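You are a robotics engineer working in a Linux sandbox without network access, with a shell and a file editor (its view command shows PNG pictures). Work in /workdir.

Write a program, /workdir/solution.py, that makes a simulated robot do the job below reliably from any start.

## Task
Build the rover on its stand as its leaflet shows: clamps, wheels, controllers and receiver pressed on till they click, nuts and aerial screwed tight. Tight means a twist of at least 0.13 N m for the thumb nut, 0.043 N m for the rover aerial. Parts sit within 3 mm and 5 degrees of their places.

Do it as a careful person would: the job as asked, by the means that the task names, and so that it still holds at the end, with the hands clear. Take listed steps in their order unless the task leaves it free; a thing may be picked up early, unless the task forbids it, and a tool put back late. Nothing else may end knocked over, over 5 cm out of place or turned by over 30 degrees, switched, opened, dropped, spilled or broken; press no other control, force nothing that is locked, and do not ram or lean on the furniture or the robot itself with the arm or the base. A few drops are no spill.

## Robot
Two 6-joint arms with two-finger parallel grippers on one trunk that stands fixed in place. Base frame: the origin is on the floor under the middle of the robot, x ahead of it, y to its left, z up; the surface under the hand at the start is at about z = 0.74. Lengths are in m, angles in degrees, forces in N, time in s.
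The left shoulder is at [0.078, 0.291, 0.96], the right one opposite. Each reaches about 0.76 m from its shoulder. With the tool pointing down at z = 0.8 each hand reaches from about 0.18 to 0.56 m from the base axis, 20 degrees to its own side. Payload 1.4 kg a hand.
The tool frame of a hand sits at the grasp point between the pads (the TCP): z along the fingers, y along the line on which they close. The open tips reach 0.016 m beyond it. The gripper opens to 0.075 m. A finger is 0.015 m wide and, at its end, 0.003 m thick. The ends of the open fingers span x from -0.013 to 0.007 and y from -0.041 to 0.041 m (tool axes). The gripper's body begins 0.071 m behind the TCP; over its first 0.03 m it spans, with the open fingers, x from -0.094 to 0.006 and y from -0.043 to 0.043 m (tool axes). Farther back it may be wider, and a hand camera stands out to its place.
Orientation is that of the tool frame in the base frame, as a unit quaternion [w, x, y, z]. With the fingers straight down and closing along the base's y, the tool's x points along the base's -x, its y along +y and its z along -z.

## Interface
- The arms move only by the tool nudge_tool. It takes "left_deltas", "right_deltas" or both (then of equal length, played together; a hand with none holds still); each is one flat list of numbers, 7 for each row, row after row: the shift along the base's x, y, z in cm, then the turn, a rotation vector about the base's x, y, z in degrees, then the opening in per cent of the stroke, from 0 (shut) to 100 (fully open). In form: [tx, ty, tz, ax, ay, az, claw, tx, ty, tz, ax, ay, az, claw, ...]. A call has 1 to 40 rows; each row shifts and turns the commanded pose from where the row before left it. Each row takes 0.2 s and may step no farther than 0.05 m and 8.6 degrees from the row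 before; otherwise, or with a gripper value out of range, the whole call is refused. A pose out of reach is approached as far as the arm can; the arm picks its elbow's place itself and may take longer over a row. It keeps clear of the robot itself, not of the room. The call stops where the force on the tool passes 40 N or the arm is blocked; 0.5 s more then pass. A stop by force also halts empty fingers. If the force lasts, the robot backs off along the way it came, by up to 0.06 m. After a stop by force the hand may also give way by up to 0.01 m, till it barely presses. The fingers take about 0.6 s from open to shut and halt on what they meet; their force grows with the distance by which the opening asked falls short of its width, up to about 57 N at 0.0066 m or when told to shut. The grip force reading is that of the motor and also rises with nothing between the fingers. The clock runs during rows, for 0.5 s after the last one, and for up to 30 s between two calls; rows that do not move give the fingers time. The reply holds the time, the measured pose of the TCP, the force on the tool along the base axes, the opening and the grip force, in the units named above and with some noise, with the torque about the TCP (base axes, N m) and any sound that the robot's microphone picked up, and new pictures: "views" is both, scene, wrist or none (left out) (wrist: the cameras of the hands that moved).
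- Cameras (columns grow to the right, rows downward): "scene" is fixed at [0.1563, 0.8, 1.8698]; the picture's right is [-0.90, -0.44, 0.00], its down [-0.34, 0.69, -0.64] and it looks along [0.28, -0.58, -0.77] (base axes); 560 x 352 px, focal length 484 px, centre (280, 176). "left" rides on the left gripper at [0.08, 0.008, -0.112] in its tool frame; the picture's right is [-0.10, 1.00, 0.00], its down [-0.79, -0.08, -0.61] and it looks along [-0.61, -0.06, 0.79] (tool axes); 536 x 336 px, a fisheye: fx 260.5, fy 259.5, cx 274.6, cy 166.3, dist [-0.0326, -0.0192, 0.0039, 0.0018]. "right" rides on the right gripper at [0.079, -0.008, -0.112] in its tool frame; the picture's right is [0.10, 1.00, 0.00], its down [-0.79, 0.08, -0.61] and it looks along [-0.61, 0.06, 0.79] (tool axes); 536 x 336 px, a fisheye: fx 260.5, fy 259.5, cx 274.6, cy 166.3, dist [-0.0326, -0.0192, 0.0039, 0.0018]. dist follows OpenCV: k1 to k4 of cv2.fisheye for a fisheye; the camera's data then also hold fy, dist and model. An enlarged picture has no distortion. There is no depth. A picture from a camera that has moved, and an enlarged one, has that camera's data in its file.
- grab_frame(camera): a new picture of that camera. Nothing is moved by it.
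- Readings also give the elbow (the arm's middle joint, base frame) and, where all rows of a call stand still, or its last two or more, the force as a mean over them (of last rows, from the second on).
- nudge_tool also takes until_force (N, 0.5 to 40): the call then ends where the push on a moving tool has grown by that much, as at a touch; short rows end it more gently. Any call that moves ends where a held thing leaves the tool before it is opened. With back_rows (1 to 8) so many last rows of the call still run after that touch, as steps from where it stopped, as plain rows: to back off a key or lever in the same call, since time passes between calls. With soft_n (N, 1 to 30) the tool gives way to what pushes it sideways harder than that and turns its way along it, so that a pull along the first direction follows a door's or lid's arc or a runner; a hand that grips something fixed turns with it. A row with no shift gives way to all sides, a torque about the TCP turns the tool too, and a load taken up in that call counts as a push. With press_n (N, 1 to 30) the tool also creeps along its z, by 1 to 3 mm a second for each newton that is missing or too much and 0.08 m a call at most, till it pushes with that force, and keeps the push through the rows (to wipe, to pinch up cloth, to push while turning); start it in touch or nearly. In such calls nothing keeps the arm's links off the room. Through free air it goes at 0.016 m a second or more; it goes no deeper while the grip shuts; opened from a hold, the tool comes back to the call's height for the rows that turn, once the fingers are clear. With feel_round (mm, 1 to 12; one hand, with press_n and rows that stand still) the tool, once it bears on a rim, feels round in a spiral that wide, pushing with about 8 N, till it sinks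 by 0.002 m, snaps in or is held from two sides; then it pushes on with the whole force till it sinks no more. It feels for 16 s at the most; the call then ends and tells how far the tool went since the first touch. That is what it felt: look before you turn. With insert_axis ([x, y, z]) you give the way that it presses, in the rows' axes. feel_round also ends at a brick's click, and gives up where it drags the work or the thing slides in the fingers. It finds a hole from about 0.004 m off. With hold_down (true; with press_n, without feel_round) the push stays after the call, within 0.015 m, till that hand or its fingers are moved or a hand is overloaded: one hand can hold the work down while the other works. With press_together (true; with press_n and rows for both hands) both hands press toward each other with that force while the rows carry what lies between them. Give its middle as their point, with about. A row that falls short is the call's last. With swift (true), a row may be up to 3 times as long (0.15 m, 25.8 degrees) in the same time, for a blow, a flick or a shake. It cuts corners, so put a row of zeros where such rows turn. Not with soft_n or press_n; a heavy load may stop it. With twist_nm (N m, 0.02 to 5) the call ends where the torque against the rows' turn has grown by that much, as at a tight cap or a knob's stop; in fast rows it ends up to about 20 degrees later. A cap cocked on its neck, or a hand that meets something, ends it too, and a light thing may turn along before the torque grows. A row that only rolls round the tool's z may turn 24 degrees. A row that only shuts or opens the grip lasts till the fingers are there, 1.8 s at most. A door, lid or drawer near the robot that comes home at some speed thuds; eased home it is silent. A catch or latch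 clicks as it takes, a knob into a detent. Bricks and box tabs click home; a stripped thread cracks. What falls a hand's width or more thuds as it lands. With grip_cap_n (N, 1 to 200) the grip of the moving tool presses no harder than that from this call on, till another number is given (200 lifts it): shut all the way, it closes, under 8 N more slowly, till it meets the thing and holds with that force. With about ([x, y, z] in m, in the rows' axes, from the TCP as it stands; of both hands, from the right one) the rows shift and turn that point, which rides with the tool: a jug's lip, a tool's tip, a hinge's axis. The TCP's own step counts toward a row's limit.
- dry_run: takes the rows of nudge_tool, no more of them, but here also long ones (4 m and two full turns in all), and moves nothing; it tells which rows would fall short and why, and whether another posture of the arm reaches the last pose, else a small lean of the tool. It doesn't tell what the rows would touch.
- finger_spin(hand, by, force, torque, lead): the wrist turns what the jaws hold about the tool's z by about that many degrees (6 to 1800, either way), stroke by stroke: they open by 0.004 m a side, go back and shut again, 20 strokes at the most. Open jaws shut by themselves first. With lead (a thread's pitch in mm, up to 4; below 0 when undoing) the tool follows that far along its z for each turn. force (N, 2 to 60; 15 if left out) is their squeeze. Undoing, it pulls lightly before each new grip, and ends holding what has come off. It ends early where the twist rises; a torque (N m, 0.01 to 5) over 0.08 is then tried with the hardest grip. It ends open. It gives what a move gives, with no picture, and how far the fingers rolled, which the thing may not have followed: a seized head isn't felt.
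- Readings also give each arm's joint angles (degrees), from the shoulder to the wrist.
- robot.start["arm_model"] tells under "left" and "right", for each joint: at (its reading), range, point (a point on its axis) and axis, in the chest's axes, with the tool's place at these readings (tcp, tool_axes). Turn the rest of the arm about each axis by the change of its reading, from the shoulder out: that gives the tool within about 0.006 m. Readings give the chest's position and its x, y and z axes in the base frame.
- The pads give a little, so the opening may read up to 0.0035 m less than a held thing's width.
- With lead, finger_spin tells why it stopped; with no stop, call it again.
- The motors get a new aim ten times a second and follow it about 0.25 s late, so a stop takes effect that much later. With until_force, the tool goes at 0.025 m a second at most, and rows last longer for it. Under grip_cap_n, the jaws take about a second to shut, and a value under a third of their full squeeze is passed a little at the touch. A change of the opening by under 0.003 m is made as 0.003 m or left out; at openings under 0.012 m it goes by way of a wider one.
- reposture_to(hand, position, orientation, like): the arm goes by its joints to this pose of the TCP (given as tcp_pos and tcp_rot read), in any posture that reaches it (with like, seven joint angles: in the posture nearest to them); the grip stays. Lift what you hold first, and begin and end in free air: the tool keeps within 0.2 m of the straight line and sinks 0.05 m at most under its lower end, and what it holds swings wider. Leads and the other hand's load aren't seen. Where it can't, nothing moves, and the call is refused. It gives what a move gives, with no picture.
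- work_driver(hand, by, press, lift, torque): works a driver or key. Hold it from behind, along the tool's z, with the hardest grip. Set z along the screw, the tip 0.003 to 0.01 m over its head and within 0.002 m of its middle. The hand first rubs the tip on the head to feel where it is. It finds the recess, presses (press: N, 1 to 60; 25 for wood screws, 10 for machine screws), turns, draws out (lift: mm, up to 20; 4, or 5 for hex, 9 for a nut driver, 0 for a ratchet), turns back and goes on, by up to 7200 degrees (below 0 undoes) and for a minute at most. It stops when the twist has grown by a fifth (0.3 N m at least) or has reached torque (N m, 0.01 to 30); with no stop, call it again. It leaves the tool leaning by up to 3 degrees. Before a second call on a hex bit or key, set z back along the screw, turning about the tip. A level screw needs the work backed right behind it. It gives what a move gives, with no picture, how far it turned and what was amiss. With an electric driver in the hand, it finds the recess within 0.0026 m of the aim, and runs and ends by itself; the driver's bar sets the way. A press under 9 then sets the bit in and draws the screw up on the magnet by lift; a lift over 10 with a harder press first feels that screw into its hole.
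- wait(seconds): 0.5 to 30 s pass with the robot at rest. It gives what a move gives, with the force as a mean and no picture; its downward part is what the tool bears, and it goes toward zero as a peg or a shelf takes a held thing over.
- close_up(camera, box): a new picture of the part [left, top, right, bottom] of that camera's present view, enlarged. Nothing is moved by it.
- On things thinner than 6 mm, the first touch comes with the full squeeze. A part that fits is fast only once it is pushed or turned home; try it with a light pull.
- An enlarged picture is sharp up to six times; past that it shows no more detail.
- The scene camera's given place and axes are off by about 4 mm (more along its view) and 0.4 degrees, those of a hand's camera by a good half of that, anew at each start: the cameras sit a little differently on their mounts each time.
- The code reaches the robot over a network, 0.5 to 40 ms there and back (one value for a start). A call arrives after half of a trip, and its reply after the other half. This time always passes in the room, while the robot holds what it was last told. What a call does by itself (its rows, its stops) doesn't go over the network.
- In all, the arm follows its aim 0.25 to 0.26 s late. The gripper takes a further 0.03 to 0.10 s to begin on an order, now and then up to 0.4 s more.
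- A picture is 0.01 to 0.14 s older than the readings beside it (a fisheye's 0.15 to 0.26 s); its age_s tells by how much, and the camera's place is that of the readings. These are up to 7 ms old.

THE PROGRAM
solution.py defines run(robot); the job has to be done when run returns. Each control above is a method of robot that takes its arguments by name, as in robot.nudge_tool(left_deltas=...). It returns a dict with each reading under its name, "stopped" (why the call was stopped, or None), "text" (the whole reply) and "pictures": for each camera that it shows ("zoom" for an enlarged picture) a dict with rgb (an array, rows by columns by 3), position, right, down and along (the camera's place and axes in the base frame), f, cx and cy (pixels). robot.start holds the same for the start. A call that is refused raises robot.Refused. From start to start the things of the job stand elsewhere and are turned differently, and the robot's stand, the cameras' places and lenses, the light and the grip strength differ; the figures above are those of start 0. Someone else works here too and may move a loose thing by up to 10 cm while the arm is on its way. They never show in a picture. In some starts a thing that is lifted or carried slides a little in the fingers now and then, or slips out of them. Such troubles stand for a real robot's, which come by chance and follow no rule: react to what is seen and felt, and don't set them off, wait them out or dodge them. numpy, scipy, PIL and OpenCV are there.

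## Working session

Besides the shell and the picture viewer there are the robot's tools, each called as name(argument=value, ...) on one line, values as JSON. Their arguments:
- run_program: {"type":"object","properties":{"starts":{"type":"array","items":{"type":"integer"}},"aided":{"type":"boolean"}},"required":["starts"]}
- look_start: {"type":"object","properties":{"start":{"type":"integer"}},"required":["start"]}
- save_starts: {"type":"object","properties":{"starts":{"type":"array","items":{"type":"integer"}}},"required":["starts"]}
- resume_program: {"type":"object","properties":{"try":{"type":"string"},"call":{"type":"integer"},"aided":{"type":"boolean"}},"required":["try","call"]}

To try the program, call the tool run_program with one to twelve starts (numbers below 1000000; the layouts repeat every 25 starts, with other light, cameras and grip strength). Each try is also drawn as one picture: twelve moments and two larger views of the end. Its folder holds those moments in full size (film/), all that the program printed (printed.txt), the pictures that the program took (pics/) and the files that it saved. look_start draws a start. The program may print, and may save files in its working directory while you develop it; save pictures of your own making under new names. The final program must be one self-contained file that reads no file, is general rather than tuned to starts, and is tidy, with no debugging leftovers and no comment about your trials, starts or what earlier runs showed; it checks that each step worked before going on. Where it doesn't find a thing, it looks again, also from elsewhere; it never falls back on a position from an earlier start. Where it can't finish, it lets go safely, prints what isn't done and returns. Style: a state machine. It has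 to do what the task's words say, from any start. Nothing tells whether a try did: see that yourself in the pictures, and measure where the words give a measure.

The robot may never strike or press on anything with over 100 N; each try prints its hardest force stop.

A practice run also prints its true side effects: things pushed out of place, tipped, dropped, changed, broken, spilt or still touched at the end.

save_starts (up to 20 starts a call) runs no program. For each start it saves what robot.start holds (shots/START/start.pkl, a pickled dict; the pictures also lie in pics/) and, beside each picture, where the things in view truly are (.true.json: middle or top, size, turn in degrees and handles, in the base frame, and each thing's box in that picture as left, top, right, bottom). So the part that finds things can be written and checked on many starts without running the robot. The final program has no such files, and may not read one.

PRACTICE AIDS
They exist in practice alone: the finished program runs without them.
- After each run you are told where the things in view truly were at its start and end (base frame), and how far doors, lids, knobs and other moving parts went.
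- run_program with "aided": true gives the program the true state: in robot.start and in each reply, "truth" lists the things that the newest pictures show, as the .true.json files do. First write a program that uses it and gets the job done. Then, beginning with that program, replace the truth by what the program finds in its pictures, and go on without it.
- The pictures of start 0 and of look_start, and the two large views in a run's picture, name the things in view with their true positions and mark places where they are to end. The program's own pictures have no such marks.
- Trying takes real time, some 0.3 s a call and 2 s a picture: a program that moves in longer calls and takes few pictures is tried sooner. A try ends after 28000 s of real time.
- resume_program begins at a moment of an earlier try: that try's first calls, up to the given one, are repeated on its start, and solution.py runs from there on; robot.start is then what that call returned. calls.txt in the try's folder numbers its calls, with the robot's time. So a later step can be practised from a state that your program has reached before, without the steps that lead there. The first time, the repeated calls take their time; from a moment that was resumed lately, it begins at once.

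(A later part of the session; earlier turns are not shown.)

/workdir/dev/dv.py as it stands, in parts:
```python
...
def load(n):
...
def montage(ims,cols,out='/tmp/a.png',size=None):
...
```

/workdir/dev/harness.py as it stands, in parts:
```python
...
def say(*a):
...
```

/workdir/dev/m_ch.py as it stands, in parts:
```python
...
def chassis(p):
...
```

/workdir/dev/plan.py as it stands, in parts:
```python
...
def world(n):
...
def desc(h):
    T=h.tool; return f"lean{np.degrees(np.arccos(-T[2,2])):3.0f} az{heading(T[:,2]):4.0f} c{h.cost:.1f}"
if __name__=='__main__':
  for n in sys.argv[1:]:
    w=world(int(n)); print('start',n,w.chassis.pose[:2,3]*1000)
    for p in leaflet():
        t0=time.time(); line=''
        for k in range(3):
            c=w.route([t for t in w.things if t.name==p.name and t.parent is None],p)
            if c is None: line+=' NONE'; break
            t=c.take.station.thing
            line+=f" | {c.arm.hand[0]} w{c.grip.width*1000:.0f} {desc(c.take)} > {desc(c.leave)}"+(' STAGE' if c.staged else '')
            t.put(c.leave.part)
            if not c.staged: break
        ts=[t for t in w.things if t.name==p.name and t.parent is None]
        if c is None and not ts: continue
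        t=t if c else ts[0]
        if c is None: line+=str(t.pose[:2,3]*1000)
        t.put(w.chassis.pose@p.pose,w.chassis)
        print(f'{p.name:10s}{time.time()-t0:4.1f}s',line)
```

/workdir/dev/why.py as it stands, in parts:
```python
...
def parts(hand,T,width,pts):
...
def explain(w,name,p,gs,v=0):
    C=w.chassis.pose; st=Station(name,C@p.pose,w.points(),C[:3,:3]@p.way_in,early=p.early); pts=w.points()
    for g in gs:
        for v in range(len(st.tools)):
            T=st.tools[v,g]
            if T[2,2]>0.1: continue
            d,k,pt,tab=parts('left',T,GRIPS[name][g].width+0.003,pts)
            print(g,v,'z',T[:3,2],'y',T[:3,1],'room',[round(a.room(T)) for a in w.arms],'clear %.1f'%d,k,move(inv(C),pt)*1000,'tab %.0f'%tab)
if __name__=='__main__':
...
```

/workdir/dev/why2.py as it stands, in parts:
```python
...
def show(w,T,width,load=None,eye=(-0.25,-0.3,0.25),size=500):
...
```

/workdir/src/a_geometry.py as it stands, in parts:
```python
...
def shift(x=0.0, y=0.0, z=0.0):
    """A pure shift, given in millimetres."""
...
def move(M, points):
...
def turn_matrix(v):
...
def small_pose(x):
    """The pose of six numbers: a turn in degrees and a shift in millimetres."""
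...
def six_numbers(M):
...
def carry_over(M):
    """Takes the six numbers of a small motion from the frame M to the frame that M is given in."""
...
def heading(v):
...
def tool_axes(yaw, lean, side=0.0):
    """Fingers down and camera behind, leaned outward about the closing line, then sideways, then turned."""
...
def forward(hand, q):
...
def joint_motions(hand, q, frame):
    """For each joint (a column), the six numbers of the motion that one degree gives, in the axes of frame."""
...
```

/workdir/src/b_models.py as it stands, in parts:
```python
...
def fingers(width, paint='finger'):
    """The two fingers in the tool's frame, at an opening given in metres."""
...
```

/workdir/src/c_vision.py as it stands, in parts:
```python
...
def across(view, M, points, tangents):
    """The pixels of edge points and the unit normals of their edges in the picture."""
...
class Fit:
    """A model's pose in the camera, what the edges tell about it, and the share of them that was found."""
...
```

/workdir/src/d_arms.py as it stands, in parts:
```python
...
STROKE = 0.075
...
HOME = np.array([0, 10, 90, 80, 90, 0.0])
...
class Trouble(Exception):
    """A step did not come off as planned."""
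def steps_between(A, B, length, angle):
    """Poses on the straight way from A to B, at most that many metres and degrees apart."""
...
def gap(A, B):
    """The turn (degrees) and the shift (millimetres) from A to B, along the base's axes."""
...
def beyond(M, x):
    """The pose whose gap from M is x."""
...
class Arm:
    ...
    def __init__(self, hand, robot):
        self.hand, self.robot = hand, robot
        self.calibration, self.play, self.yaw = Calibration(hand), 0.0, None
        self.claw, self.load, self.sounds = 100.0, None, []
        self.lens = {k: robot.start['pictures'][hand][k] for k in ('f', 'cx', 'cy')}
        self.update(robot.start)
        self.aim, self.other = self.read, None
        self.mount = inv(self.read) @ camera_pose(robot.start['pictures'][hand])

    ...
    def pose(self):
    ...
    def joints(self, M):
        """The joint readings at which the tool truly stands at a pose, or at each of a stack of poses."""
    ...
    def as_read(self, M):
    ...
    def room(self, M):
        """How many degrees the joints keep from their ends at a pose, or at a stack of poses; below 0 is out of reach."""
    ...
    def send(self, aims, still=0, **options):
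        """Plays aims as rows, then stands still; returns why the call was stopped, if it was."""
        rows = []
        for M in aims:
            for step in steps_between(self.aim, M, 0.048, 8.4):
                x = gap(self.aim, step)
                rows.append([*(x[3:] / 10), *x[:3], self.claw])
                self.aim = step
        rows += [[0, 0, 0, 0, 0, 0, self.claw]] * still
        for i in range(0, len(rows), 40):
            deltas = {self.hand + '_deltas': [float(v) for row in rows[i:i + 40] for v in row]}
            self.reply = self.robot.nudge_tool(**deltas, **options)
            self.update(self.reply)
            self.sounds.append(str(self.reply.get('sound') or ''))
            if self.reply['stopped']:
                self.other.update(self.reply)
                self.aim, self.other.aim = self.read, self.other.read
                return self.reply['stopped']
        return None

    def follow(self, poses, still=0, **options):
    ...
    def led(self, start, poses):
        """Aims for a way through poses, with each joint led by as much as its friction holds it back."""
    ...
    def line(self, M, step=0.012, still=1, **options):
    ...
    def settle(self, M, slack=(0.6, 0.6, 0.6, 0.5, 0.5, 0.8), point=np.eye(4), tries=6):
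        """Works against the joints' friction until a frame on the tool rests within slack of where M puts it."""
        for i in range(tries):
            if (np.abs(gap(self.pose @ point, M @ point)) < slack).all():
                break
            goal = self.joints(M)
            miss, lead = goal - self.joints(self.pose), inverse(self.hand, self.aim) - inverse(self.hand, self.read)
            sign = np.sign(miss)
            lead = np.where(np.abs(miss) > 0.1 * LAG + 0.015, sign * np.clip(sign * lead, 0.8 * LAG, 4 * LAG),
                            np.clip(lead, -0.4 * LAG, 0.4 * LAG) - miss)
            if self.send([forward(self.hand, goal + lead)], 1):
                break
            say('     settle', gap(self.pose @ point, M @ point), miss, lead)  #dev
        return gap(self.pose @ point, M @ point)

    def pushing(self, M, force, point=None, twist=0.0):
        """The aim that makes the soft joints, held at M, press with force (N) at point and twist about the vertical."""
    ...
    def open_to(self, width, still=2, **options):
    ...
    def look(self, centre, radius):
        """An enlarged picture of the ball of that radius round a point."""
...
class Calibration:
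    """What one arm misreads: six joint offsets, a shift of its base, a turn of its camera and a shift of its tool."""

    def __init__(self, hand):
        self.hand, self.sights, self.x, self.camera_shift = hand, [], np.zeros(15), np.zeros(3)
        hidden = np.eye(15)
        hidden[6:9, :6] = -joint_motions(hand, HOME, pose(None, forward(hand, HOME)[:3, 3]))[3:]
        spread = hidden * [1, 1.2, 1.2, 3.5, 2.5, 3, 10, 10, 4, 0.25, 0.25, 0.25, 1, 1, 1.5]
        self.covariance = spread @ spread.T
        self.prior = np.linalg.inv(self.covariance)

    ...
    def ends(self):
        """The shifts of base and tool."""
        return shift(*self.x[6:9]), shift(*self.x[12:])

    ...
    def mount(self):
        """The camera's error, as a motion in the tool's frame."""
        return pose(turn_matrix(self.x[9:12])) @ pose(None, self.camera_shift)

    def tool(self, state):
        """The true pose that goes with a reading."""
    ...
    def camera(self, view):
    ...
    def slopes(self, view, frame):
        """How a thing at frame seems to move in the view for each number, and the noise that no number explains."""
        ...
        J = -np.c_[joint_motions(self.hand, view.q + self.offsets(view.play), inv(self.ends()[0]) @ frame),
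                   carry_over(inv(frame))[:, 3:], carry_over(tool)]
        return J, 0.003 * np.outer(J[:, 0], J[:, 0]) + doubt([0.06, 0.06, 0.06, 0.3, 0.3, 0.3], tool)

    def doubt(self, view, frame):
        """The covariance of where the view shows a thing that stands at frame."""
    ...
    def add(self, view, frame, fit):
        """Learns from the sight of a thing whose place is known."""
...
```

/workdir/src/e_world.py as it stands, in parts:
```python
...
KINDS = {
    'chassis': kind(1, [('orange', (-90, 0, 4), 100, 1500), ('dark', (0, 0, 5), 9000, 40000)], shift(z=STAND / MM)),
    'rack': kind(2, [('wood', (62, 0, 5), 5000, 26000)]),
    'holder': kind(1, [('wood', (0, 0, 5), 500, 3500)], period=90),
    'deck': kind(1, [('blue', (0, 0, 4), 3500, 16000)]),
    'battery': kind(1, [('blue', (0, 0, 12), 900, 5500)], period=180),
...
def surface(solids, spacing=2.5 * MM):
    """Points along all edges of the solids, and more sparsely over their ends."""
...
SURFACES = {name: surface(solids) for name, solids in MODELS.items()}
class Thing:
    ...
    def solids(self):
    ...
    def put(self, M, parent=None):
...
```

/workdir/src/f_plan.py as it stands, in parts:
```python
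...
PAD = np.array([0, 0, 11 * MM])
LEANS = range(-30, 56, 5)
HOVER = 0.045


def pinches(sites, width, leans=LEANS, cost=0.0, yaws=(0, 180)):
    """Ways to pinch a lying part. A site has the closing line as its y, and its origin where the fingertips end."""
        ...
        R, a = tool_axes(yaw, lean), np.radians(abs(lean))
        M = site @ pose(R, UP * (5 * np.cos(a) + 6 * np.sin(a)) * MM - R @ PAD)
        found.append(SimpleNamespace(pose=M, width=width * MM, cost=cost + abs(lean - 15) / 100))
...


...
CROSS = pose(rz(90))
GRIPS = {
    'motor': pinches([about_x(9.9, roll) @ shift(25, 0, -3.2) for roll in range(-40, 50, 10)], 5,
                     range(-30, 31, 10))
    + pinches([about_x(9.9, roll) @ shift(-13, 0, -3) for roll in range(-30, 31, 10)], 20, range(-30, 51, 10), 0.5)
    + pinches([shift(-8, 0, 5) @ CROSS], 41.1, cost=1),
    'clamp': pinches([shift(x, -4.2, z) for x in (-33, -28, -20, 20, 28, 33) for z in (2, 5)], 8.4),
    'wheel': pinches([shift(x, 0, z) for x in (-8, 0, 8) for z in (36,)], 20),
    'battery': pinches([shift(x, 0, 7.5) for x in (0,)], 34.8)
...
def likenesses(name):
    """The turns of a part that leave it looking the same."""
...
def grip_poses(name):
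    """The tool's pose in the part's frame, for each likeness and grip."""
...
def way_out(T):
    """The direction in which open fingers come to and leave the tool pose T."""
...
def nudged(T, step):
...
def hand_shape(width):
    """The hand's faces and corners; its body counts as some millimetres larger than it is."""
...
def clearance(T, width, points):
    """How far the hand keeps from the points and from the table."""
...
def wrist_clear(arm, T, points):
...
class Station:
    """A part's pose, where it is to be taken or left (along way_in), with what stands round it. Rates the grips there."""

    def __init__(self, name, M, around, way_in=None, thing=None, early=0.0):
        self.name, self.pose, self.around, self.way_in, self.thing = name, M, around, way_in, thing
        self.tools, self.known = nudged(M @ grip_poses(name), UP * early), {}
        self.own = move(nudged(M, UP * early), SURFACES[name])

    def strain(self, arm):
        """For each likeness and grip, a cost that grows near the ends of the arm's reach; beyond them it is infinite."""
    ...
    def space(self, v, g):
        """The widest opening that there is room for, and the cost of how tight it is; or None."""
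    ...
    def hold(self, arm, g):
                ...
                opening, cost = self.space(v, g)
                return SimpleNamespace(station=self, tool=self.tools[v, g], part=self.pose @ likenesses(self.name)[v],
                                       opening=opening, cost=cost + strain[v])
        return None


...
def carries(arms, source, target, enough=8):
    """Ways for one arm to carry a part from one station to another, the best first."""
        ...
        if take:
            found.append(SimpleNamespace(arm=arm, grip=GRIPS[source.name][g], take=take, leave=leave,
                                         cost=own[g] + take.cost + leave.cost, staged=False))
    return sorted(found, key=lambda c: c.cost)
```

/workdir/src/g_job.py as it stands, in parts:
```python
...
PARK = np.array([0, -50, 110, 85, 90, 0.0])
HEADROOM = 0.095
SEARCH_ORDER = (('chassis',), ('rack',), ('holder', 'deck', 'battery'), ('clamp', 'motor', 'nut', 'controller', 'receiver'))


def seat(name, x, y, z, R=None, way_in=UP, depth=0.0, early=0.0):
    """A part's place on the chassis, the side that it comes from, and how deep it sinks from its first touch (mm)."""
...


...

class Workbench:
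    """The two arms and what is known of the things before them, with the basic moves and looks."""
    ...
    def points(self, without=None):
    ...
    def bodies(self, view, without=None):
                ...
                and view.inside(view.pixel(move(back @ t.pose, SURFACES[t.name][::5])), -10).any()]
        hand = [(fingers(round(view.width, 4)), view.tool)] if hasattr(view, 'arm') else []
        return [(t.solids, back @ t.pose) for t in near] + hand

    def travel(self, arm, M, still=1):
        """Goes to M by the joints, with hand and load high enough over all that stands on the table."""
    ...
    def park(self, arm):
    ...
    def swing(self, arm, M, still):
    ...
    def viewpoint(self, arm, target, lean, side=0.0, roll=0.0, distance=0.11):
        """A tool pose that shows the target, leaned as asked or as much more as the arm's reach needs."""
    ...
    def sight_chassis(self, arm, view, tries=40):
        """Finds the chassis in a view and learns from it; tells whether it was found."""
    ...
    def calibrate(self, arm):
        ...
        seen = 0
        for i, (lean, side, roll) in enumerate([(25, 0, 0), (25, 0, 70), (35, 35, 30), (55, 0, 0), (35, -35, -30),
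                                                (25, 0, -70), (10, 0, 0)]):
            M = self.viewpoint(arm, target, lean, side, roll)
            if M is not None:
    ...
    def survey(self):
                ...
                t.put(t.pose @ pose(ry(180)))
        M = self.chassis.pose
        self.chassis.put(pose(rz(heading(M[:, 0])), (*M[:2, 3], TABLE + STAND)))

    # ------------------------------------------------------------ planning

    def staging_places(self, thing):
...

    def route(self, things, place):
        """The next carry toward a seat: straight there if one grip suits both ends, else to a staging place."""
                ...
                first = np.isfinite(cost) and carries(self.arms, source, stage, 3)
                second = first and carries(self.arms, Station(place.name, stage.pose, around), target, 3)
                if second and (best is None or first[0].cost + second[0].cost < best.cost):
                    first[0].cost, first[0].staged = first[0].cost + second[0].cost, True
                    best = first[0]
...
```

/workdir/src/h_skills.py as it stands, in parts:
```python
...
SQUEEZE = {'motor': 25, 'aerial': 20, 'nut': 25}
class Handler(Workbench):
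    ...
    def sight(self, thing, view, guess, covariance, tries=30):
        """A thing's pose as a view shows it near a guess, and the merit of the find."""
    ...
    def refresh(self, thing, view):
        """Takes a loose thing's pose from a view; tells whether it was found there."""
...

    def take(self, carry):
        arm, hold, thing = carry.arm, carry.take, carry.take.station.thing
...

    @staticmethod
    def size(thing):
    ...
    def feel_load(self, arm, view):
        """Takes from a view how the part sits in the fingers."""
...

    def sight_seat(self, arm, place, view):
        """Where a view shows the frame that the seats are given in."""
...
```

```bash
cd /workdir && python - <<'E'
p='src/d_arms.py'; s=open(p).read()
s=s.replace('''    """What one arm misreads: six joint offsets, a shift of its base, a turn of its camera and a shift of its tool."""''',
'''    """What one arm misreads: six joint offsets, its base's pose, a turn of its camera and a shift of its tool."""''')
s=s.replace("""        self.hand, self.sights, self.x, self.camera_shift = hand, [], np.zeros(15), np.zeros(3)
        hidden = np.eye(15)
        hidden[6:9, :6] = -joint_motions(hand, HOME, pose(None, forward(hand, HOME)[:3, 3]))[3:]
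        spread = hidden * [1, 1.2, 1.2, 3.5, 2.5, 3, 10, 10, 4, 0.25, 0.25, 0.25, 1, 1, 1.5]
""","""        self.hand, self.sights, self.x, self.camera_shift = hand, [], np.zeros(18), np.zeros(3)
        self.pivot, hidden = pose(None, forward(hand, HOME)[:3, 3]), np.eye(18)
        hidden[9:12, :6] = -joint_motions(hand, HOME, self.pivot)[3:]
        spread = hidden * [1, 0.8, 0.8, 3.5, 2.5, 3, 0.7, 0.7, 0.05, 10, 10, 5, 0.25, 0.25, 0.25, 1, 1, 2]
""")
s=s.replace('''        """The shifts of base and tool."""
        return shift(*self.x[6:9]), shift(*self.x[12:])''','''        """The errors of base and tool, as motions."""
        return self.pivot @ small_pose(self.x[6:12]) @ inv(self.pivot), shift(*self.x[15:])''')
s=s.replace("turn_matrix(self.x[9:12])","turn_matrix(self.x[12:15])")
s=s.replace("carry_over(inv(frame))[:, 3:], carry_over(tool)]","carry_over(inv(frame) @ self.pivot), carry_over(tool)]")
open(p,'w').write(s)
E
cd dev; cat > cov4.py <<'E'
from harness import *
from h_skills import *
for f in sys.argv[1:]:
    w=pickle.load(open(f,'rb'))
    for a in w.arms:
        old=a.calibration; c=a.calibration=Calibration(a.hand); c.camera_shift=old.camera_shift
        for s in old.sights: c.add(s,s.frame,Fit(s.pose,np.linalg.inv(s.covariance)))
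        print(a.hand,'x',c.x,'\n   maxres',np.abs([six_numbers(inv(s.frame)@c.camera(s)@s.pose) for s in c.sights]).max(0))
        o=[]
        for xy in ((.35,.1),(.35,.6),(.55,.5),(.7,.3),(.65,0)):
            p=np.array([xy[0],xy[1]*SIDE[a.hand],.75]); M=w.viewpoint(a,p,20,distance=0.03)
            v=SimpleNamespace(q=a.joints(M),play=0,read=a.as_read(M)); o.append(np.sqrt(np.diag(c.doubt(v,pose(None,p))))[3:])
        print('    ',*o)
E
python cov4.py ../runs/013_*/ck/*calibrated.pkl
```

```text
left x [-0.61  0.74  0.38  0.69 -3.23  0.67  0.56 -0.75  0.   -1.79 17.62  4.13 -0.01 -0.28  0.04  0.38 -0.7  -0.94] 
   maxres [0.12 0.07 0.09 0.4  0.59 0.23]
     [0.47 0.58 0.5 ] [1.13 1.12 1.34] [0.94 0.9  1.1 ] [0.66 0.88 0.78] [0.54 0.75 0.45]
right x [-0.26  0.09  0.39  0.39  0.15  0.3  -0.35 -0.12 -0.   -5.72 12.22  1.13 -0.1  -0.27 -0.01 -0.26  0.33 -2.29] 
   maxres [0.08 0.07 0.07 0.23 0.29 0.31]
     [0.53 0.6  0.59] [1.3  1.21 1.58] [1.1  0.98 1.3 ] [0.78 0.93 0.92] [0.5  0.76 0.44]
left x [ 0.06  0.49 -0.05  2.58 -0.04 -1.55  0.59 -0.62 -0.   16.49 10.03  0.13 -0.09 -0.34 -0.   -0.75  0.25 -2.96] 
   maxres [0.09 0.15 0.14 0.8  0.81 1.1 ]
     [0.67 0.66 0.84] [1.35 1.42 1.78] [1.18 1.13 1.49] [0.88 0.98 1.11] [0.56 0.73 0.51]
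right x [-0.02  0.1  -0.04 -2.06  0.12 -1.96 -0.17 -0.04 -0.   -0.79 11.78  1.17  0.19 -0.24 -0.01  0.17  0.07 -1.63] 
   maxres [0.12 0.09 0.06 0.32 0.15 0.38]
     [0.46 0.61 0.48] [0.94 0.92 1.08] [0.74 0.76 0.81] [0.49 0.81 0.55] [0.61 0.76 0.56]
left x [ 0.62  0.42 -0.41  1.8   0.82 -3.96  0.4  -0.09 -0.    6.25 15.19  0.15 -0.18  0.    0.06  0.08 -0.42 -2.  ] 
   maxres [0.02 0.11 0.11 0.69 0.65 0.34]
     [0.65 0.66 0.81] [1.26 1.41 1.7 ] [1.07 1.1  1.37] [0.78 0.94 0.97] [0.51 0.72 0.42]
right x [-0.62  0.15 -0.09  1.69 -1.37 -1.54 -0.11 -0.06 -0.    3.69 15.29 -0.88 -0.08 -0.22 -0.01  0.09  0.11 -1.89] 
   maxres [0.09 0.04 0.04 0.09 0.4  0.24]
     [0.47 0.65 0.56] [1.02 1.05 1.22] [0.81 0.83 0.91] [0.57 0.81 0.59] [0.55 0.73 0.46]
left x [-0.47  0.75 -0.15  2.73 -1.15  0.83  0.7  -0.42  0.   10.44 -1.08  3.13 -0.06 -0.16  0.    0.38 -0.11 -1.68] 
   maxres [0.11 0.17 0.18 2.31 1.04 1.42]
     [0.72 0.77 0.9 ] [1.56 1.71 2.17] [1.36 1.29 1.79] [1.01 1.04 1.27] [0.55 0.74 0.5 ]
right x [ 0.04 -0.08  0.    0.06  0.73 -3.18 -0.19  0.11  0.   -0.97  2.08 -1.17  0.07 -0.13 -0.01  0.22 -0.29 -2.54] 
   maxres [0.09 0.06 0.06 0.35 0.16 0.3 ]
     [0.49 0.66 0.56] [1.   1.04 1.19] [0.78 0.82 0.88] [0.51 0.81 0.56] [0.56 0.74 0.48]
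```

```bash
cd /workdir && python - <<'E'
p='src/f_plan.py'; s=open(p).read()
s=s.replace("shift(25, 0, -3.2)","shift(25, 0, -5.5)")
s=s.replace("""    'clamp': pinches([shift(x, -4.2, z) for x in (-33, -28, -20, 20, 28, 33) for z in (2, 5)], 8.4),
""","""    'clamp': pinches([shift(x, -4.2, 3) for x in (-29, 29)], 8.4, range(-20, 51, 10))
    + pinches([KINDS['clamp'].rest @ shift(z=1.5)], 15.7, range(-30, 41, 5)),
""")
s=s.replace("def pinches(sites, width, leans=LEANS, cost=0.0, yaws=(0, 180)):","def pinches(sites, width, leans=LEANS, cost=0.0, yaws=(0, 180)):")
s=s.replace("""        M = site @ pose(R, UP * (5 * np.cos(a) + 6 * np.sin(a)) * MM - R @ PAD)""","""        M = site @ pose(R, UP * (5 * np.cos(a) + 6 * np.sin(a)) * MM - R @ PAD)""")
s=s.replace("way_in=None, thing=None, early=0.0):","way_in=None, thing=None):")
s=s.replace("""        self.tools, self.known = nudged(M @ grip_poses(name), UP * early), {}
        self.own = move(nudged(M, UP * early), SURFACES[name])
""","""        self.tools, self.own, self.known = M @ grip_poses(name), move(M, SURFACES[name]), {}
""")
s=s.replace("cost=own[g] + take.cost + leave.cost, staged=False))","cost=own[g] + take.cost + leave.cost, then='fit'))")
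s=s.replace("""                return SimpleNamespace(station=self, tool=self.tools[v, g], part=self.pose @ likenesses(self.name)[v],
                                       opening=opening, cost=cost + strain[v])""","""                return SimpleNamespace(thing=self.thing, tool=self.tools[v, g], part=self.pose @ likenesses(self.name)[v],
                                       width=GRIPS[self.name][g].width, opening=opening, cost=cost + strain[v])""")
s=s.replace("""            found.append(SimpleNamespace(arm=arm, grip=GRIPS[source.name][g], take=take, leave=leave,
                                         cost=own[g] + take.cost + leave.cost, then='fit'))""","""            found.append(SimpleNamespace(arm=arm, take=take, leave=leave, cost=own[g] + take.cost + leave.cost, then='fit'))""")
s+='''

def best_holds(arm, station, count):
    """An arm's best few holds at a station, whatever comes before or after."""
    own = np.array([grip.cost for grip in GRIPS[station.name]])
    costs = own + station.strain(arm).min(0)
    holds = ((station.hold(arm, g), own[g]) for g in np.argsort(costs)[:np.isfinite(costs).sum()])
    return sorted(((hold, hold.cost + cost) for hold, cost in itertools.islice((h for h in holds if h[0]), 2 * count)),
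                  key=lambda h: h[1])[:count]


MEETINGS = np.array([pose(R, (x, y, 0.95)) for R in Rotation.random(600, random_state=0).as_matrix()
                     for x in (0.42, 0.5) for y in (-0.1, 0, 0.1)])


def meeting(giver, A, taker, B):
    """The part's best pose in the air for two tools that hold it at A and B (its frame), and its rating."""
    rating = np.full(len(MEETINGS), 30.0)
    wrists = 0.0
    for arm, T in ((giver, MEETINGS @ A), (taker, MEETINGS @ B)):
        lowest = (T[:, 2, :3] @ hand_shape(STROKE)[2].T).min(-1) + T[:, 2, 3]
        rating = np.min([rating, arm.room(T), arm.room(nudged(T, -0.07 * T[:, :3, 2])), 600 * (lowest - TABLE - HEADROOM),
                         -100 * T[:, 2, 2]], axis=0)
        wrists = wrists + SIDE[arm.hand] * (T[:, 1, 3] - 0.2 * T[:, 1, 2])
    rating = np.minimum(rating, 200 * (wrists - 0.12)) + 10 * wrists
    return MEETINGS[rating.argmax()], rating.max()


def relays(arms, source, target):
    """Ways for one arm to take a part and pass it to the other, which fits it; the best first."""
    found = []
    for giver, taker in (arms, arms[::-1]):
        for (take, first), (leave, second) in itertools.product(best_holds(giver, source, 5), best_holds(taker, target, 3)):
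            A, hand = inv(take.part) @ take.tool, surface(fingers(take.width) + PALM, 6 * MM)
            for likeness in likenesses(source.name):
                B = likeness @ inv(leave.part) @ leave.tool
                M, rating = meeting(giver, A, taker, B)
                if rating > 8 and all(clearance(M @ B @ shift(z=-d), leave.width + 0.014, move(M @ A, hand)) > 0.006
                                      for d in (0, 30, 60)):
                    catch = SimpleNamespace(thing=take.thing, tool=M @ B, part=M @ likeness, width=leave.width,
                                            opening=leave.width + 0.014)
                    found.append(SimpleNamespace(arm=giver, take=take, meeting=M, cost=first + second - rating / 30, then='pass_over',
                                                 next=SimpleNamespace(arm=taker, take=catch, leave=leave)))
    return sorted(found, key=lambda c: c.cost)
'''
open(p,'w').write(s)

p='src/g_job.py'; s=open(p).read()
a=s.index("def seat("); b=s.index("class Workbench")
s=s[:a]+'''def seat(name, base, x, y, z, depth, R=None, way=UP, finish='rest'):
    """A part's place on its base (mm), how deep it sinks after it can first touch, and the side that it comes from."""
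    return SimpleNamespace(name=name, base=base, pose=shift(x, y, z) @ pose(R), depth=depth * MM, way=np.array(way, float),
                           finish=finish, thing=None, done=False)


def leaflet():
    """The steps in the leaflet's order; within a step, the far places come first."""
    corners = list(itertools.product((AXLE, -AXLE), (1, -1)))
    return [*[seat('motor', 'chassis', x, s * 35.4, 10, SOCKET_TOP, rz(90 * s) @ ry(90)) for x, s in corners],
            *[seat('clamp', 'chassis', x, 0, SOCKET_TOP, 12, rz(90), finish='click') for x in (AXLE, -AXLE)],
            *[seat('wheel', 'chassis', x, s * 64, 10, 10, rz(90 - 90 * s) @ rx(-90), (0, s, 0), 'click') for x, s in corners],
            seat('battery', 'chassis', 0, 0, 0, 5.4), seat('deck', 'chassis', 0, 0, POST_TOP, STUD_TOP - POST_TOP),
            *[seat('nut', 'deck', x, 0, DECK_FLOOR, STUD_TOP - POST_TOP - DECK_FLOOR, finish='screw') for x in (POST, -POST)],
            *[seat('controller', 'deck', x, 0, DECK_FLOOR, 4.4, rz(90), finish='click') for x in (15.7, -15.3)],
            seat('receiver', 'deck', -71.4, 0, DECK_FLOOR, 4.4, rz(90), finish='click'),
            seat('aerial', 'deck', MAST, 0, MAST_FOOT, MAST_TOP - MAST_FOOT, finish='screw')]


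'''+s[b:]
s=s.replace("""        hand = [(fingers(round(view.width, 4)), view.tool)] if hasattr(view, 'arm') else []
        return [(t.solids, back @ t.pose) for t in near] + hand
""","""        hands = []
        if hasattr(view, 'arm'):
            other = view.arm.other
            hands = [(fingers(round(view.width, 4)), view.tool), (fingers(round(other.width, 4)), back @ other.pose)]
        return [(t.solids, back @ t.pose) for t in near] + hands
""")
s=s.replace("""        for i, (lean, side, roll) in enumerate([(25, 0, 0), (25, 0, 70), (35, 35, 30), (55, 0, 0), (35, -35, -30),
                                                (25, 0, -70), (10, 0, 0)]):
            M = self.viewpoint(arm, target, lean, side, roll)""","""        for i, stance in enumerate(STANCES):
            M = self.viewpoint(arm, target, *stance)""")
s=s.replace("HEADROOM = 0.095\n","STANCES = ((25, 0, 0), (25, 0, 70), (35, 35, 30), (55, 0, 0), (40, 0, 0, 0.22), (35, -35, -30), (25, 0, -70), (10, 0, 0))\n")
s=s.replace("""        M = self.chassis.pose
        target = Station(place.name, M @ place.pose, self.points(), M[:3, :3] @ place.way_in, early=place.early)
        sources = [Station(t.name, t.pose, self.points(t), thing=t) for t in things]
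        best = min((c for source in sources for c in carries(self.arms, source, target)[:1]), key=lambda c: c.cost, default=None)
""","""        target = self.target(place)
        sources = [Station(t.name, t.pose, self.points(t), thing=t) for t in things]
        ways = relays if place.name == 'clamp' else carries
        best = min((c for source in sources for c in ways(self.arms, source, target)[:1]), key=lambda c: c.cost, default=None)
""")
s=s.replace("second = first and carries(self.arms, Station(place.name, stage.pose, around), target, 3)","second = first and ways(self.arms, Station(place.name, stage.pose, around), target)")
s=s.replace("first[0].cost, first[0].staged = first[0].cost + second[0].cost, True","first[0].cost, first[0].then = first[0].cost + second[0].cost, 'stage'")
s=s.replace("""    def route(self""","""    def base_of(self, place):
        return next(t for t in self.things if t.name == place.base)

    def target(self, place):
        M = self.base_of(place).pose
        return Station(place.name, M @ place.pose, self.points(place.thing), M[:3, :3] @ place.way)

    def route(self""")
open(p,'w').write(s)
p='src/f_plan.py'; s=open(p).read()
s=s.replace("HOVER = 0.045\n","HOVER, HEADROOM = 0.045, 0.095\n"); open(p,'w').write(s)

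p='src/d_arms.py'; s=open(p).read()
s=s.replace("""            say('     settle', gap(self.pose @ point, M @ point), miss, lead)  #dev
""","")
s=s.replace("""            self.sounds.append(str(self.reply.get('sound') or ''))
""","""            self.heard += str(self.reply.get('sound') or '')
""").replace("self.claw, self.load, self.sounds = 100.0, None, []","self.claw, self.load, self.heard = 100.0, None, ''")
open(p,'w').write(s)

p='src/h_skills.py'; s=open(p).read()
a=s.index("    def take(self, carry):"); b=s.index("    @staticmethod")
s=s[:a]+'''    def take(self, arm, hold):
        thing, way = hold.thing, way_out(hold.tool)
        tool_in_part, likeness = inv(thing.pose) @ hold.tool, inv(thing.pose) @ hold.part
        arm.claw = 100 * hold.opening / STROKE
        above = nudged(hold.tool, HOVER * way)
        if np.abs(gap(arm.pose, above)[:3]).max() > 25 or np.abs(gap(arm.pose, above)[3:5]).max() > 90:
            self.travel(arm, above)
        else:
            arm.line(nudged(above, UP * 0.01), 0.025, 0)
        arm.line(nudged(hold.tool, 0.7 * HOVER * way), still=2)
        if not self.refresh(thing, arm.look(thing.pose[:3, 3], self.size(thing) + 0.02)):
            raise Trouble(f'the {thing.name} is not where it was')
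        self.pinch(arm, hold, thing.pose @ tool_in_part, thing.pose @ likeness, way)
        arm.line(nudged(arm.pose, UP * 0.015), 0.005, 0)
        arm.line(nudged(arm.pose, UP * 0.03), still=2)
        self.feel_load(arm, arm.look(thing.pose[:3, 3], self.size(thing) + 0.01))

    def pinch(self, arm, hold, tool, part, way):
        """Comes along a way to the pose tool and shuts on the part, which the fingers then set straight."""
        thing = hold.thing
        arm.follow(arm.led(arm.pose, steps_between(arm.pose, nudged(tool, 0.6 * HOVER * way), 0.012, 5)))
        arm.line(tool, 0.008)
        arm.settle(tool, (1.5, 1.5, 1.5, 1, 1, 1), tries=4)
        arm.open_to(0, 4, grip_cap_n=SQUEEZE.get(thing.name, 200))
        say('   grip', arm.width / MM, 'for', hold.width / MM, gap(tool, arm.pose))  #dev
        if not -4.5 * MM < arm.width - hold.width < 2.5 * MM:
            arm.open_to(hold.opening)
            arm.line(nudged(tool, HOVER * way))
            raise Trouble(f'the fingers missed the {thing.name}')
        miss = six_numbers(inv(tool) @ arm.pose) * (0, 1, 0, 1, 0, 1)
        thing.put(arm.pose @ inv(tool @ small_pose(miss)) @ part, arm)
        arm.load, thing.home = thing, None

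    def pass_over(self, carry):
        """Holds the part out to the other hand, which takes it by other faces."""
        giver, taker, thing, hold = carry.arm, carry.next.arm, carry.arm.load, carry.next.take
        self.travel(giver, carry.meeting @ inv(thing.local))
        taker.claw = 100 * hold.opening / STROKE
        self.swing(taker, hold.tool @ shift(z=-70), 0)
        M = thing.pose
        for back, spread in ((50, 3), (25, 1)):
            taker.line(M @ inv(carry.meeting) @ hold.tool @ shift(z=-back), still=2)
            M, found = self.sight(thing, taker.look(M[:3, 3], 0.06), M, doubt([spread / 2] * 3 + [spread] * 3))
            if found < 0.4:
                raise Trouble(f'the other hand does not see the {thing.name}')
        M = M @ inv(carry.meeting)
        self.pinch(taker, hold, M @ hold.tool, M @ hold.part, -(M @ hold.tool)[:3, 2])
        giver.load = None
        giver.open_to(carry.take.width + 0.012, 3)
        giver.line(giver.pose @ shift(z=-65), 0.015, 0)
        self.park(giver)
        self.feel_load(taker, taker.look(thing.pose[:3, 3], self.size(thing) + 0.01))

'''+s[b:]
s=s.replace("        arm.follow(arm.led(arm.pose, steps_between(arm.pose, nudged(tool, 0.6 * HOVER * way), 0.012, 5)))\n        arm.line(tool, 0.008)\n","        arm.line(nudged(tool, 0.55 * HOVER * way), still=0)\n        arm.line(tool, 0.008)\n")
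a=s.index("    def sight_seat(")
s=s[:a]+'''    # ------------------------------------------------------------ fitting

    def sight_base(self, place, view):
        """The pose of the thing that a seat is on, as a view shows it."""
        base = self.base_of(place)
        if base is self.chassis:
            fit = self.sight_chassis(view.arm, view, 12)
            return base.pose if fit is None else view.pose @ fit.pose
        covariance = 2 * view.arm.calibration.doubt(view, base.pose) + doubt([0.2, 0.2, 0.3, 0.5, 0.5, 0.3])
        M, found = self.sight(base, view, base.pose, covariance, 12)
        return M if found > 0.4 else base.pose

    def aim_at(self, fitting, radius):
        """Looks at the held part and its seat together."""
        arm, place = fitting.arm, fitting.place
        view = arm.look(fitting.goal[:3, 3] + place.depth * fitting.way, radius)
        self.feel_load(arm, view)
        fitting.goal = self.sight_base(place, view) @ fitting.in_base

    def line_up(self, arm, hold, place):
        """Brings the held part to just before its seat."""
        base = self.base_of(place).pose
        fitting = Fitting(arm, place, hold.part, inv(base) @ hold.part, base[:3, :3] @ place.way)
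        self.travel(arm, nudged(fitting.tool(place.depth + 0.012), 0.02 * UP), 2)
        self.aim_at(fitting, 0.11)
        arm.line(fitting.tool(place.depth + 0.005), 0.008, 2)
        self.aim_at(fitting, 0.02 + self.size(arm.load))
        return fitting


class Fitting:
    """The moves that bring a held part home: goal is its pose there, way the direction from which it comes."""

    def __init__(self, arm, place, goal, in_base, way):
        self.arm, self.place, self.goal, self.in_base, self.way, self.thing = arm, place, goal, in_base, way, arm.load
        self.across = np.linalg.svd(way[None])[2][1:]

    def tool(self, height, aside=(0, 0)):
        return nudged(self.goal, height * self.way + aside @ self.across) @ inv(self.thing.local)

    def height(self):
        return (self.thing.pose - self.goal)[:3, 3] @ self.way

    def aside(self):
        return self.across @ (self.thing.pose - self.goal)[:3, 3]

    def hover(self, height, aside, slack=0.5):
        tool = self.tool(height, aside)
        self.arm.line(tool, 0.004)
        self.arm.settle(tool, np.r_[0.6, 0.6, 0.6, slack + 0.5 * np.abs(self.way)], self.thing.local, 4)

    def push(self, M, force, twist=0.0, steps=2, still=1):
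        """Leans on the part, held at the tool pose M, with a force at its middle."""
        aim = self.arm.pushing(M, force, (M @ self.thing.local)[:3, 3], twist)
        turn = gap(self.arm.aim, aim)
        return self.arm.send([beyond(self.arm.aim, turn * k / steps) for k in range(1, steps + 1)], still)

    def advance(self, aside):
        """Moves the part in until it is home or stuck; returns how far it is from home."""
        height = self.height()
        while height > 0.7 * MM:
            target = max(height - 5 * MM, -1.5 * MM)
            self.arm.line(self.tool(target, aside), 0.003)
            if self.height() > target + 2 * MM:
                self.push(self.arm.pose, -4 * self.way)
            before, height = height, self.height()
            say('     advance', height / MM, self.aside() / MM)  #dev
            if height > before - 1.2 * MM:
                break
        return height

    def tip_in(self, corner):
        """Dips one corner of a flat-bottomed part into its fence, pushes it into the fence's corner and lays it flat."""
        size, depth = self.thing.solids[0].corners[:, :2].max(0), self.place.depth
        point, slopes = np.r_[size * corner, 0], np.degrees(2 * MM / size) * corner
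        inward = np.r_[corner, 0] * -1.8 * MM

        def tool(share, offset, height):
            tilted = pose(rx(-share * slopes[1]) @ ry(share * slopes[0]), point + offset + UP * height)
            return self.goal @ tilted @ pose(None, -point) @ inv(self.thing.local)

        self.arm.line(tool(1, inward, depth + 2 * MM), 0.005)
        self.arm.settle(tool(1, inward, depth + 2 * MM), (1, 1, 0.6, 0.7, 0.7, 0.8), self.thing.local @ pose(None, point), 4)
        self.arm.line(tool(1, inward, depth - 2.6 * MM), 0.002)
        say('     dipped', move(inv(self.goal) @ self.thing.pose, point) / MM - point / MM)  #dev
        sideways = self.goal[:3, :3] @ np.r_[corner, 0] * 1.6
        self.push(tool(1, 0, depth - 2.6 * MM), sideways, steps=3)
        say('     cornered', move(inv(self.goal) @ self.thing.pose, point) / MM - point / MM)  #dev
        aims = [self.arm.pushing(tool(k, 0, depth - 2.6 * MM), sideways - 2.5 * (1 - k) * UP, move(self.goal, point))
                for k in np.linspace(0.85, 0, 6)]
        self.arm.send(aims, 1)
        say('     flat', six_numbers(inv(self.goal) @ self.thing.pose))  #dev
        M = self.tool(0)
        self.arm.send([self.arm.pushing(M, 0.5 * sideways - 4 * UP, self.goal[:3, 3], twist) for twist in (0.2, 0.2, -0.2, -0.2, 0)], 1)
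        say('     twisted', six_numbers(inv(self.goal) @ self.thing.pose))  #dev
        return self.height()

    def press(self):
        """Presses ever harder until the part clicks; tells whether it did."""
        M = self.arm.pose
        for force in (8, 14, 20, 27, 34):
            stopped = self.push(M, -force * self.way, steps=3, still=2)
            say('     press', force, six_numbers(inv(self.goal) @ self.thing.pose), self.arm.force)  #dev
            if stopped or 'click' in self.arm.heard or np.linalg.norm(gap(M, self.arm.pose)[3:] @ self.across.T) > 5:
                break
        self.push(self.arm.pose, -2 * self.way, steps=3)
        return 'click' in self.arm.heard
'''
s=s.replace("aside @ self.across","np.asarray(aside) @ self.across")
open(p,'w').write(s)

p='dev/plan.py'; s=open(p).read()
s=s[:s.index("if __name__")]+'''if __name__=='__main__':
  for n in sys.argv[1:]:
    w=world(int(n)); print('start',n,w.chassis.pose[:2,3]*1000)
    for p in leaflet():
        t0=time.time(); line=''
        for k in range(3):
            c=w.route([t for t in w.things if t.name==p.name and t.parent is None],p)
            if c is None: line+=' NONE'; break
            t=c.take.thing; leave=c.next.leave if c.then=='pass_over' else c.leave
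            line+=f" | {c.arm.hand[0]} w{c.take.width*1000:.0f} {desc(c.take)} > {desc(leave)} {c.then} {c.cost:.1f}"
            t.put(leave.part)
            if c.then!='stage': break
        ts=[t for t in w.things if t.name==p.name and t.parent is None]
        if c is None and not ts: continue
        t=t if c else ts[0]
        if c is None: line+=str(t.pose[:2,3]*1000)
        t.put(w.base_of(p).pose@p.pose,w.chassis)
        print(f'{p.name:10s}{time.time()-t0:4.1f}s',line)
'''
open(p,'w').write(s)
E
rm /tmp/world*.pkl; cd dev; (python plan.py 3 > /tmp/p3.txt 2>&1 & python plan.py 9 > /tmp/p9.txt 2>&1; wait); cat /tmp/p3.txt /tmp/p9.txt
```

```text
start 3 [543.78  35.81]
motor      3.9s  | l w5 lean 14 az -43 c0.2 > lean 14 az -46 c0.8 fit 1.2
motor      2.4s  | r w5 lean 23 az  57 c0.8 > lean 22 az  64 c1.4 fit 2.5
motor      1.4s  | l w5 lean 10 az -93 c0.3 > lean 10 az -90 c0.9 fit 1.5
motor      1.9s  | l w5 lean 30 az -29 c1.7 > lean 30 az  -0 c0.4 fit 2.2
clamp      4.9s  NONE[435.99 234.17]
clamp      2.6s  NONE[ 576.14 -227.07]
wheel      0.6s  | l w20 lean 30 az  23 c0.0 > lean 30 az  -0 c0.8 fit 1.0
wheel      0.5s  | r w20 lean 35 az  -2 c0.0 > lean 35 az  -0 c0.9 fit 1.1
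wheel      0.1s  | l w20 lean 25 az  23 c0.0 > lean 25 az  -0 c0.8 fit 1.0
wheel      0.1s  | r w20 lean 15 az  -1 c0.0 > lean 15 az  -0 c0.9 fit 0.9
battery    2.6s  | r w35 lean 30 az  91 c0.0 > lean 30 az  -0 c0.4 fit 1.6
deck       0.6s  | r w52 lean 35 az -64 c0.4 > lean 35 az  -0 c0.1 fit 0.7
nut        0.7s  | l w20 lean 35 az -98 c0.0 > lean 35 az -30 c0.0 fit 0.2
nut        0.1s  | r w20 lean 45 az  -4 c0.0 > lean 45 az  75 c0.6 fit 0.9
controller 0.9s  | r w27 lean 45 az  55 c0.0 > lean 45 az  -0 c0.7 fit 1.0
controller 5.7s  NONE[474.2  124.86]
receiver   0.1s  | l w34 lean 10 az -10 c0.3 > lean 10 az  -0 c0.9 fit 1.3
aerial     0.1s  | l w12 lean 40 az  65 c0.4 > lean 40 az -30 c0.0 fit 0.6
start 9 [ 600.52 -127.57]
motor      2.0s  | l w5 lean 41 az -42 c1.7 > lean 41 az -16 c1.3 fit 3.3
motor      2.4s  | r w5 lean 20 az  23 c0.8 > lean 20 az  -0 c0.4 fit 1.4
motor      1.5s  | r w5 lean 30 az  12 c1.5 > lean 30 az  -0 c0.3 fit 2.0
motor      8.3s  | r w5 lean 22 az  26 c0.5 > lean 22 az  74 c0.6 stage 2.6 | r w5 lean 14 az  55 c0.5 > lean 14 az  45 c0.7 fit 1.4
clamp      5.9s  NONE[ 441.82 -311.41]
clamp      2.7s  NONE[431.3  203.45]
wheel      0.2s  | r w20 lean 50 az  -3 c0.1 > lean 50 az  -0 c0.9 fit 1.4
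wheel      0.4s  | r w20 lean 35 az  -1 c0.0 > lean 35 az  -0 c0.9 fit 1.1
wheel      0.2s  | l w20 lean 40 az  -3 c0.0 > lean 40 az  -0 c0.9 fit 1.1
wheel      0.1s  | r w20 lean 15 az  -1 c0.0 > lean 15 az  -0 c0.8 fit 0.8
battery    0.4s  NONE[742.93 -39.71]
deck       0.4s  | r w52 lean 30 az   3 c0.4 > lean 30 az  -0 c0.0 fit 0.6
nut        0.4s  | r w20 lean 40 az -44 c0.0 > lean 40 az  15 c0.0 fit 0.3
nut        0.1s  | l w20 lean 50 az  59 c0.0 > lean 50 az -45 c0.0 fit 0.4
controller 0.5s  | r w27 lean 35 az  18 c0.0 > lean 35 az  -0 c0.6 fit 0.8
controller 0.4s  NONE[735.23  71.36]
receiver   2.3s  | l w34 lean 15 az -24 c0.0 > lean 15 az -90 c0.0 stage 0.9 | r w34 lean 15 az  90 c0.0 > lean 15 az  -0 c0.9 fit 0.9
aerial     1.7s  NONE[654.26 306.25]
```

```bash
cd /workdir/dev && cat > w3.py <<'E'
from why2 import *
w=world(3); L=leaflet()
for p in L[:4]: [t for t in w.things if t.name==p.name and t.parent is None][0].put(w.chassis.pose@p.pose,w.chassis)
t=[t for t in w.things if t.name=='clamp'][0]
src=Station('clamp',t.pose,w.points(t),thing=t); tg=w.target(L[4])
for a in w.arms:
    print(a.hand,'takes',[(desc(h),h.width) for h,c in best_holds(a,src,5)],'\n   leaves',[(desc(h),h.width) for h,c in best_holds(a,tg,3)])
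giver,taker=w.arms
for (take,_),(leave,_) in itertools.product(best_holds(giver,src,3),best_holds(taker,tg,2)):
    A,hand=inv(take.part)@take.tool,surface(fingers(take.width)+PALM,6*MM)
    for lk in likenesses('clamp'):
        B=lk@inv(leave.part)@leave.tool; M,r=meeting(giver,A,taker,B)
        print(A[:3,3]*1000,A[:3,2],B[:3,2],round(r,1),[round(1000*clearance(M@B@shift(z=-d),leave.width+.014,move(M@A,hand)),1) for d in (0,30,60)])
E
python w3.py
```

```text
left takes [('lean 10 az  27 c0.0', 0.008400000000000001), ('lean 20 az  31 c0.0', 0.008400000000000001), ('lean  1 az -72 c0.0', 0.008400000000000001), ('lean 10 az  27 c0.1', 0.008400000000000001), ('lean 20 az  31 c0.2', 0.008400000000000001)] 
   leaves []
right takes [('lean 40 az  33 c0.2', 0.008400000000000001), ('lean 50 az  33 c0.3', 0.008400000000000001), ('lean 50 az  33 c0.7', 0.008400000000000001)] 
   leaves []
```

```bash
cd /workdir && mkdir -p dev/old && cp src/f_plan.py dev/old/f_plan_relay.py && cp src/h_skills.py dev/old/h_skills_relay.py && python - <<'E'
p='src/f_plan.py'; s=open(p).read()
s=s.replace("""    'clamp': pinches([shift(x, -4.2, 3) for x in (-29, 29)], 8.4, range(-20, 51, 10))
    + pinches([KINDS['clamp'].rest @ shift(z=1.5)], 15.7, range(-30, 41, 5)),
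""","""    'clamp': pinches([shift(x, -4.2, z) for x in (-32, -26, -16, 16, 26, 32) for z in (2.5,)], 8.4, range(-35, 51, 5)),
""")
s=s[:s.index("\n\ndef best_holds")]+'''

def poke(arms, point, push, around):
    """An arm and the pose in which its shut fingers best press on a point along the direction push; or None."""
    tips = np.array([(x, y, 16) for x in (-5.6, 6) for y in (-2.8, 2.8)]) * MM
    found = []
    for arm, yaw, lean in itertools.product(arms, range(-90, 91, 15), range(10, 61, 10)):
        R = tool_axes(yaw, lean)
        reach = tips @ R.T @ push
        T = pose(R, point - R @ tips[reach > reach.max() - 0.5 * MM].mean(0))
        if R[:, 2] @ push > 0.55:
            room = min(arm.room(nudged(T, -d * push)) for d in (0, 0.025))
            found.append((1.5 * np.exp(-room / 8) + 2 - 2 * R[:, 2] @ push, room, arm, T))
    for _, room, arm, T in sorted(found, key=lambda f: f[0]):
        if room > 2 and all(clearance(nudged(T, -d * push), 0.0, around) > 2.5 * MM for d in (0, 0.012, 0.025)) \\
                and wrist_clear(arm, T, around):
            return arm, T
    return None
'''
open(p,'w').write(s)
p='src/g_job.py'; s=open(p).read()
s=s.replace("""        ways = relays if place.name == 'clamp' else carries
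""","").replace("ways(self.arms","carries(self.arms")
s=s.replace("Station(place.name, stage.pose, around), target)","Station(place.name, stage.pose, around), target, 3)")
s=s.replace('''    return SimpleNamespace(name=name, base=base, pose=shift(x, y, z) @ pose(R), depth=depth * MM, way=np.array(way, float),
                           finish=finish, thing=None, done=False)''','''    home = shift(x, y, z) @ pose(R)
    return SimpleNamespace(name=name, base=base, home=home, pose=home, depth=depth * MM, way=np.array(way, float),
                           finish=finish, thing=None, done=False)


def clamp_seat(x):
    """A clamp is held with a finger under it, so it is left with its peg half in, leaning away from the hand."""
    place = seat('clamp', 'chassis', x, 0, SOCKET_TOP, 5.5, rz(90), finish='poke')
    place.pose = shift(x, 0, SOCKET_TOP - 4.5) @ pose(ry(8)) @ shift(z=12) @ CROSS
    return place''')
s=s.replace("""            *[seat('clamp', 'chassis', x, 0, SOCKET_TOP, 12, rz(90), finish='click') for x in (AXLE, -AXLE)],
""","""            clamp_seat(AXLE), clamp_seat(-AXLE),
""")
open(p,'w').write(s)
p='src/h_skills.py'; s=open(p).read()
a=s.index("    def pass_over"); b=s.index("    @staticmethod"); s=s[:a]+s[b:]
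open(p,'w').write(s)
p='dev/plan.py'; s=open(p).read()
s=s.replace("leave=c.next.leave if c.then=='pass_over' else c.leave","leave=c.leave").replace("@p.pose,w.chassis)","@p.home,w.chassis)")
s=s.replace("        print(f'{p.name","""        if p.name=='clamp':
            k=poke(w.arms,move(t.pose,np.array([0,0,.0084])),-UP,w.points(t)); line+=' poke '+(f'{k[0].hand} {k[1][:3,2]}' if k else 'NONE')
        print(f'{p.name""")
s=s.replace("    for p in leaflet():","    for p in leaflet()[:int(os.environ.get('UPTO',99))]:")
open(p,'w').write(s)
E
cd dev; export UPTO=6; (python plan.py 3 4 5 > /tmp/p3.txt 2>&1 & python plan.py 8 9 10 > /tmp/p9.txt 2>&1; wait); cat /tmp/p3.txt /tmp/p9.txt | grep -v ^motor
```

```text
start 3 [543.78  35.81]
clamp     11.4s  NONE[435.99 234.17] poke left [ 0.45 -0.45 -0.77]
clamp      7.8s  NONE[ 576.14 -227.07] poke left [ 0.24 -0.24 -0.94]
start 4 [553.98  19.26]
clamp      8.3s  NONE[721.4  422.22] poke left [ 0.45 -0.45 -0.77]
clamp      0.4s  | r w8 lean 10 az  87 c0.1 > lean 82 az  10 c0.8 fit 1.0 poke left [ 0.3  -0.17 -0.94]
start 5 [ 559.13 -164.73]
clamp      4.3s  NONE[678.71 113.71] poke right [ 0.48  0.13 -0.87]
clamp      0.2s  | r w8 lean 30 az  16 c0.3 > lean 83 az -30 c1.4 fit 1.9 poke right [ 0.12  0.12 -0.98]
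start 8 [ 599.51 -111.41]
clamp      5.7s  NONE[ 425.76 -279.12] poke right [ 0.54  0.54 -0.64]
clamp      0.6s  | r w8 lean  5 az-168 c0.2 > lean 82 az  -5 c1.1 fit 1.4 poke right [ 0.3   0.17 -0.94]
start 9 [ 600.52 -127.57]
clamp      8.6s  NONE[ 441.82 -311.41] poke right [ 0.45  0.45 -0.77]
clamp      0.5s  | l w8 lean  5 az -93 c0.1 > lean 82 az   5 c0.8 fit 1.0 poke right [ 0.3   0.17 -0.94]
start 10 [561.   -65.88]
clamp      7.5s  NONE[ 690.22 -142.95] poke right [ 0.45  0.45 -0.77]
clamp      0.3s  | l w8 lean 15 az-114 c0.3 > lean 82 az -14 c0.8 fit 1.1 poke right [ 0.12  0.12 -0.98]
```

```bash
cd /workdir/dev && cat > w3.py <<'E'
from why2 import *
w=world(3); L=leaflet()
for p in L[:4]: [t for t in w.things if t.name==p.name and t.parent is None][0].put(w.chassis.pose@p.pose,w.chassis)
st=w.target(L[4]); C=w.chassis.pose
pts=np.vstack([move(t.pose,SURFACES[t.name]) for t in w.things if t is w.chassis or t.parent is w.chassis])
best=None
for g,grip in enumerate(GRIPS['clamp']):
    T=st.tools[0,g]; room=[round(a.room(T)) for a in w.arms]
    d,k,pt,tab=parts('left',T,grip.width+0.003,pts)
    if max(room)>0 and d>-5:
        print(g,'at',move(inv(C),T[:3,3]+.011*T[:3,2])*1000,'az',round(heading(T[:,2])),'cam',round(heading(T[:,0])),room,'clear %.1f'%d,k,move(inv(C),pt)*1000,'tab %.0f'%tab,[wrist_clear(a,T,pts) for a in w.arms],st.space(0,g))
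        if best is None or d>best[0]: best=(d,T)
montage([show(w,best[1],0.0084,('clamp',st.pose),e,400) for e in ((-.1,-.3,.2),(0.01,0,.45),(0.15,-.3,0.02))],3)
E
python w3.py
```

```text
1 at [ 62.19 -32.    32.2 ] az 35 cam 124 [-8, 19] clear -1.7 2 [ 20.8  -52.07  15.6 ] tab 17 [True, True] None
3 at [ 62.39 -32.    32.17] az 30 cam 119 [-8, 18] clear -2.5 2 [ 14.37 -52.07  15.6 ] tab 19 [True, True] None
5 at [ 62.65 -32.    32.13] az 25 cam 115 [19, 17] clear -3.5 2 [  6.12 -52.07  15.6 ] tab 20 [True, True] None
37 at [ 62.19 -26.    32.2 ] az 35 cam 124 [-8, 19] clear -3.2 2 [ 14.37 -52.07  15.6 ] tab 17 [True, True] None
39 at [ 62.39 -26.    32.17] az 30 cam 119 [6, 18] clear -4.0 2 [  7.19 -52.07  15.6 ] tab 19 [True, True] None
144 at [62.19 26.   32.2 ] az -36 cam -125 [15, -8] clear -3.2 5 [14.38 52.07 15.6 ] tab 17 [True, True] None
146 at [62.39 26.   32.17] az -31 cam -120 [14, -8] clear -4.0 5 [ 7.19 52.07 15.6 ] tab 19 [True, True] None
180 at [62.19 32.   32.2 ] az -36 cam -125 [15, -8] clear -1.7 5 [20.8  52.07 15.6 ] tab 17 [True, True] None
182 at [62.39 32.   32.17] az -31 cam -120 [14, -8] clear -2.5 5 [14.38 52.07 15.6 ] tab 19 [True, True] None
184 at [62.65 32.   32.13] az -25 cam -115 [12, -8] clear -3.5 5 [ 6.12 52.07 15.6 ] tab 20 [True, True] None
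```

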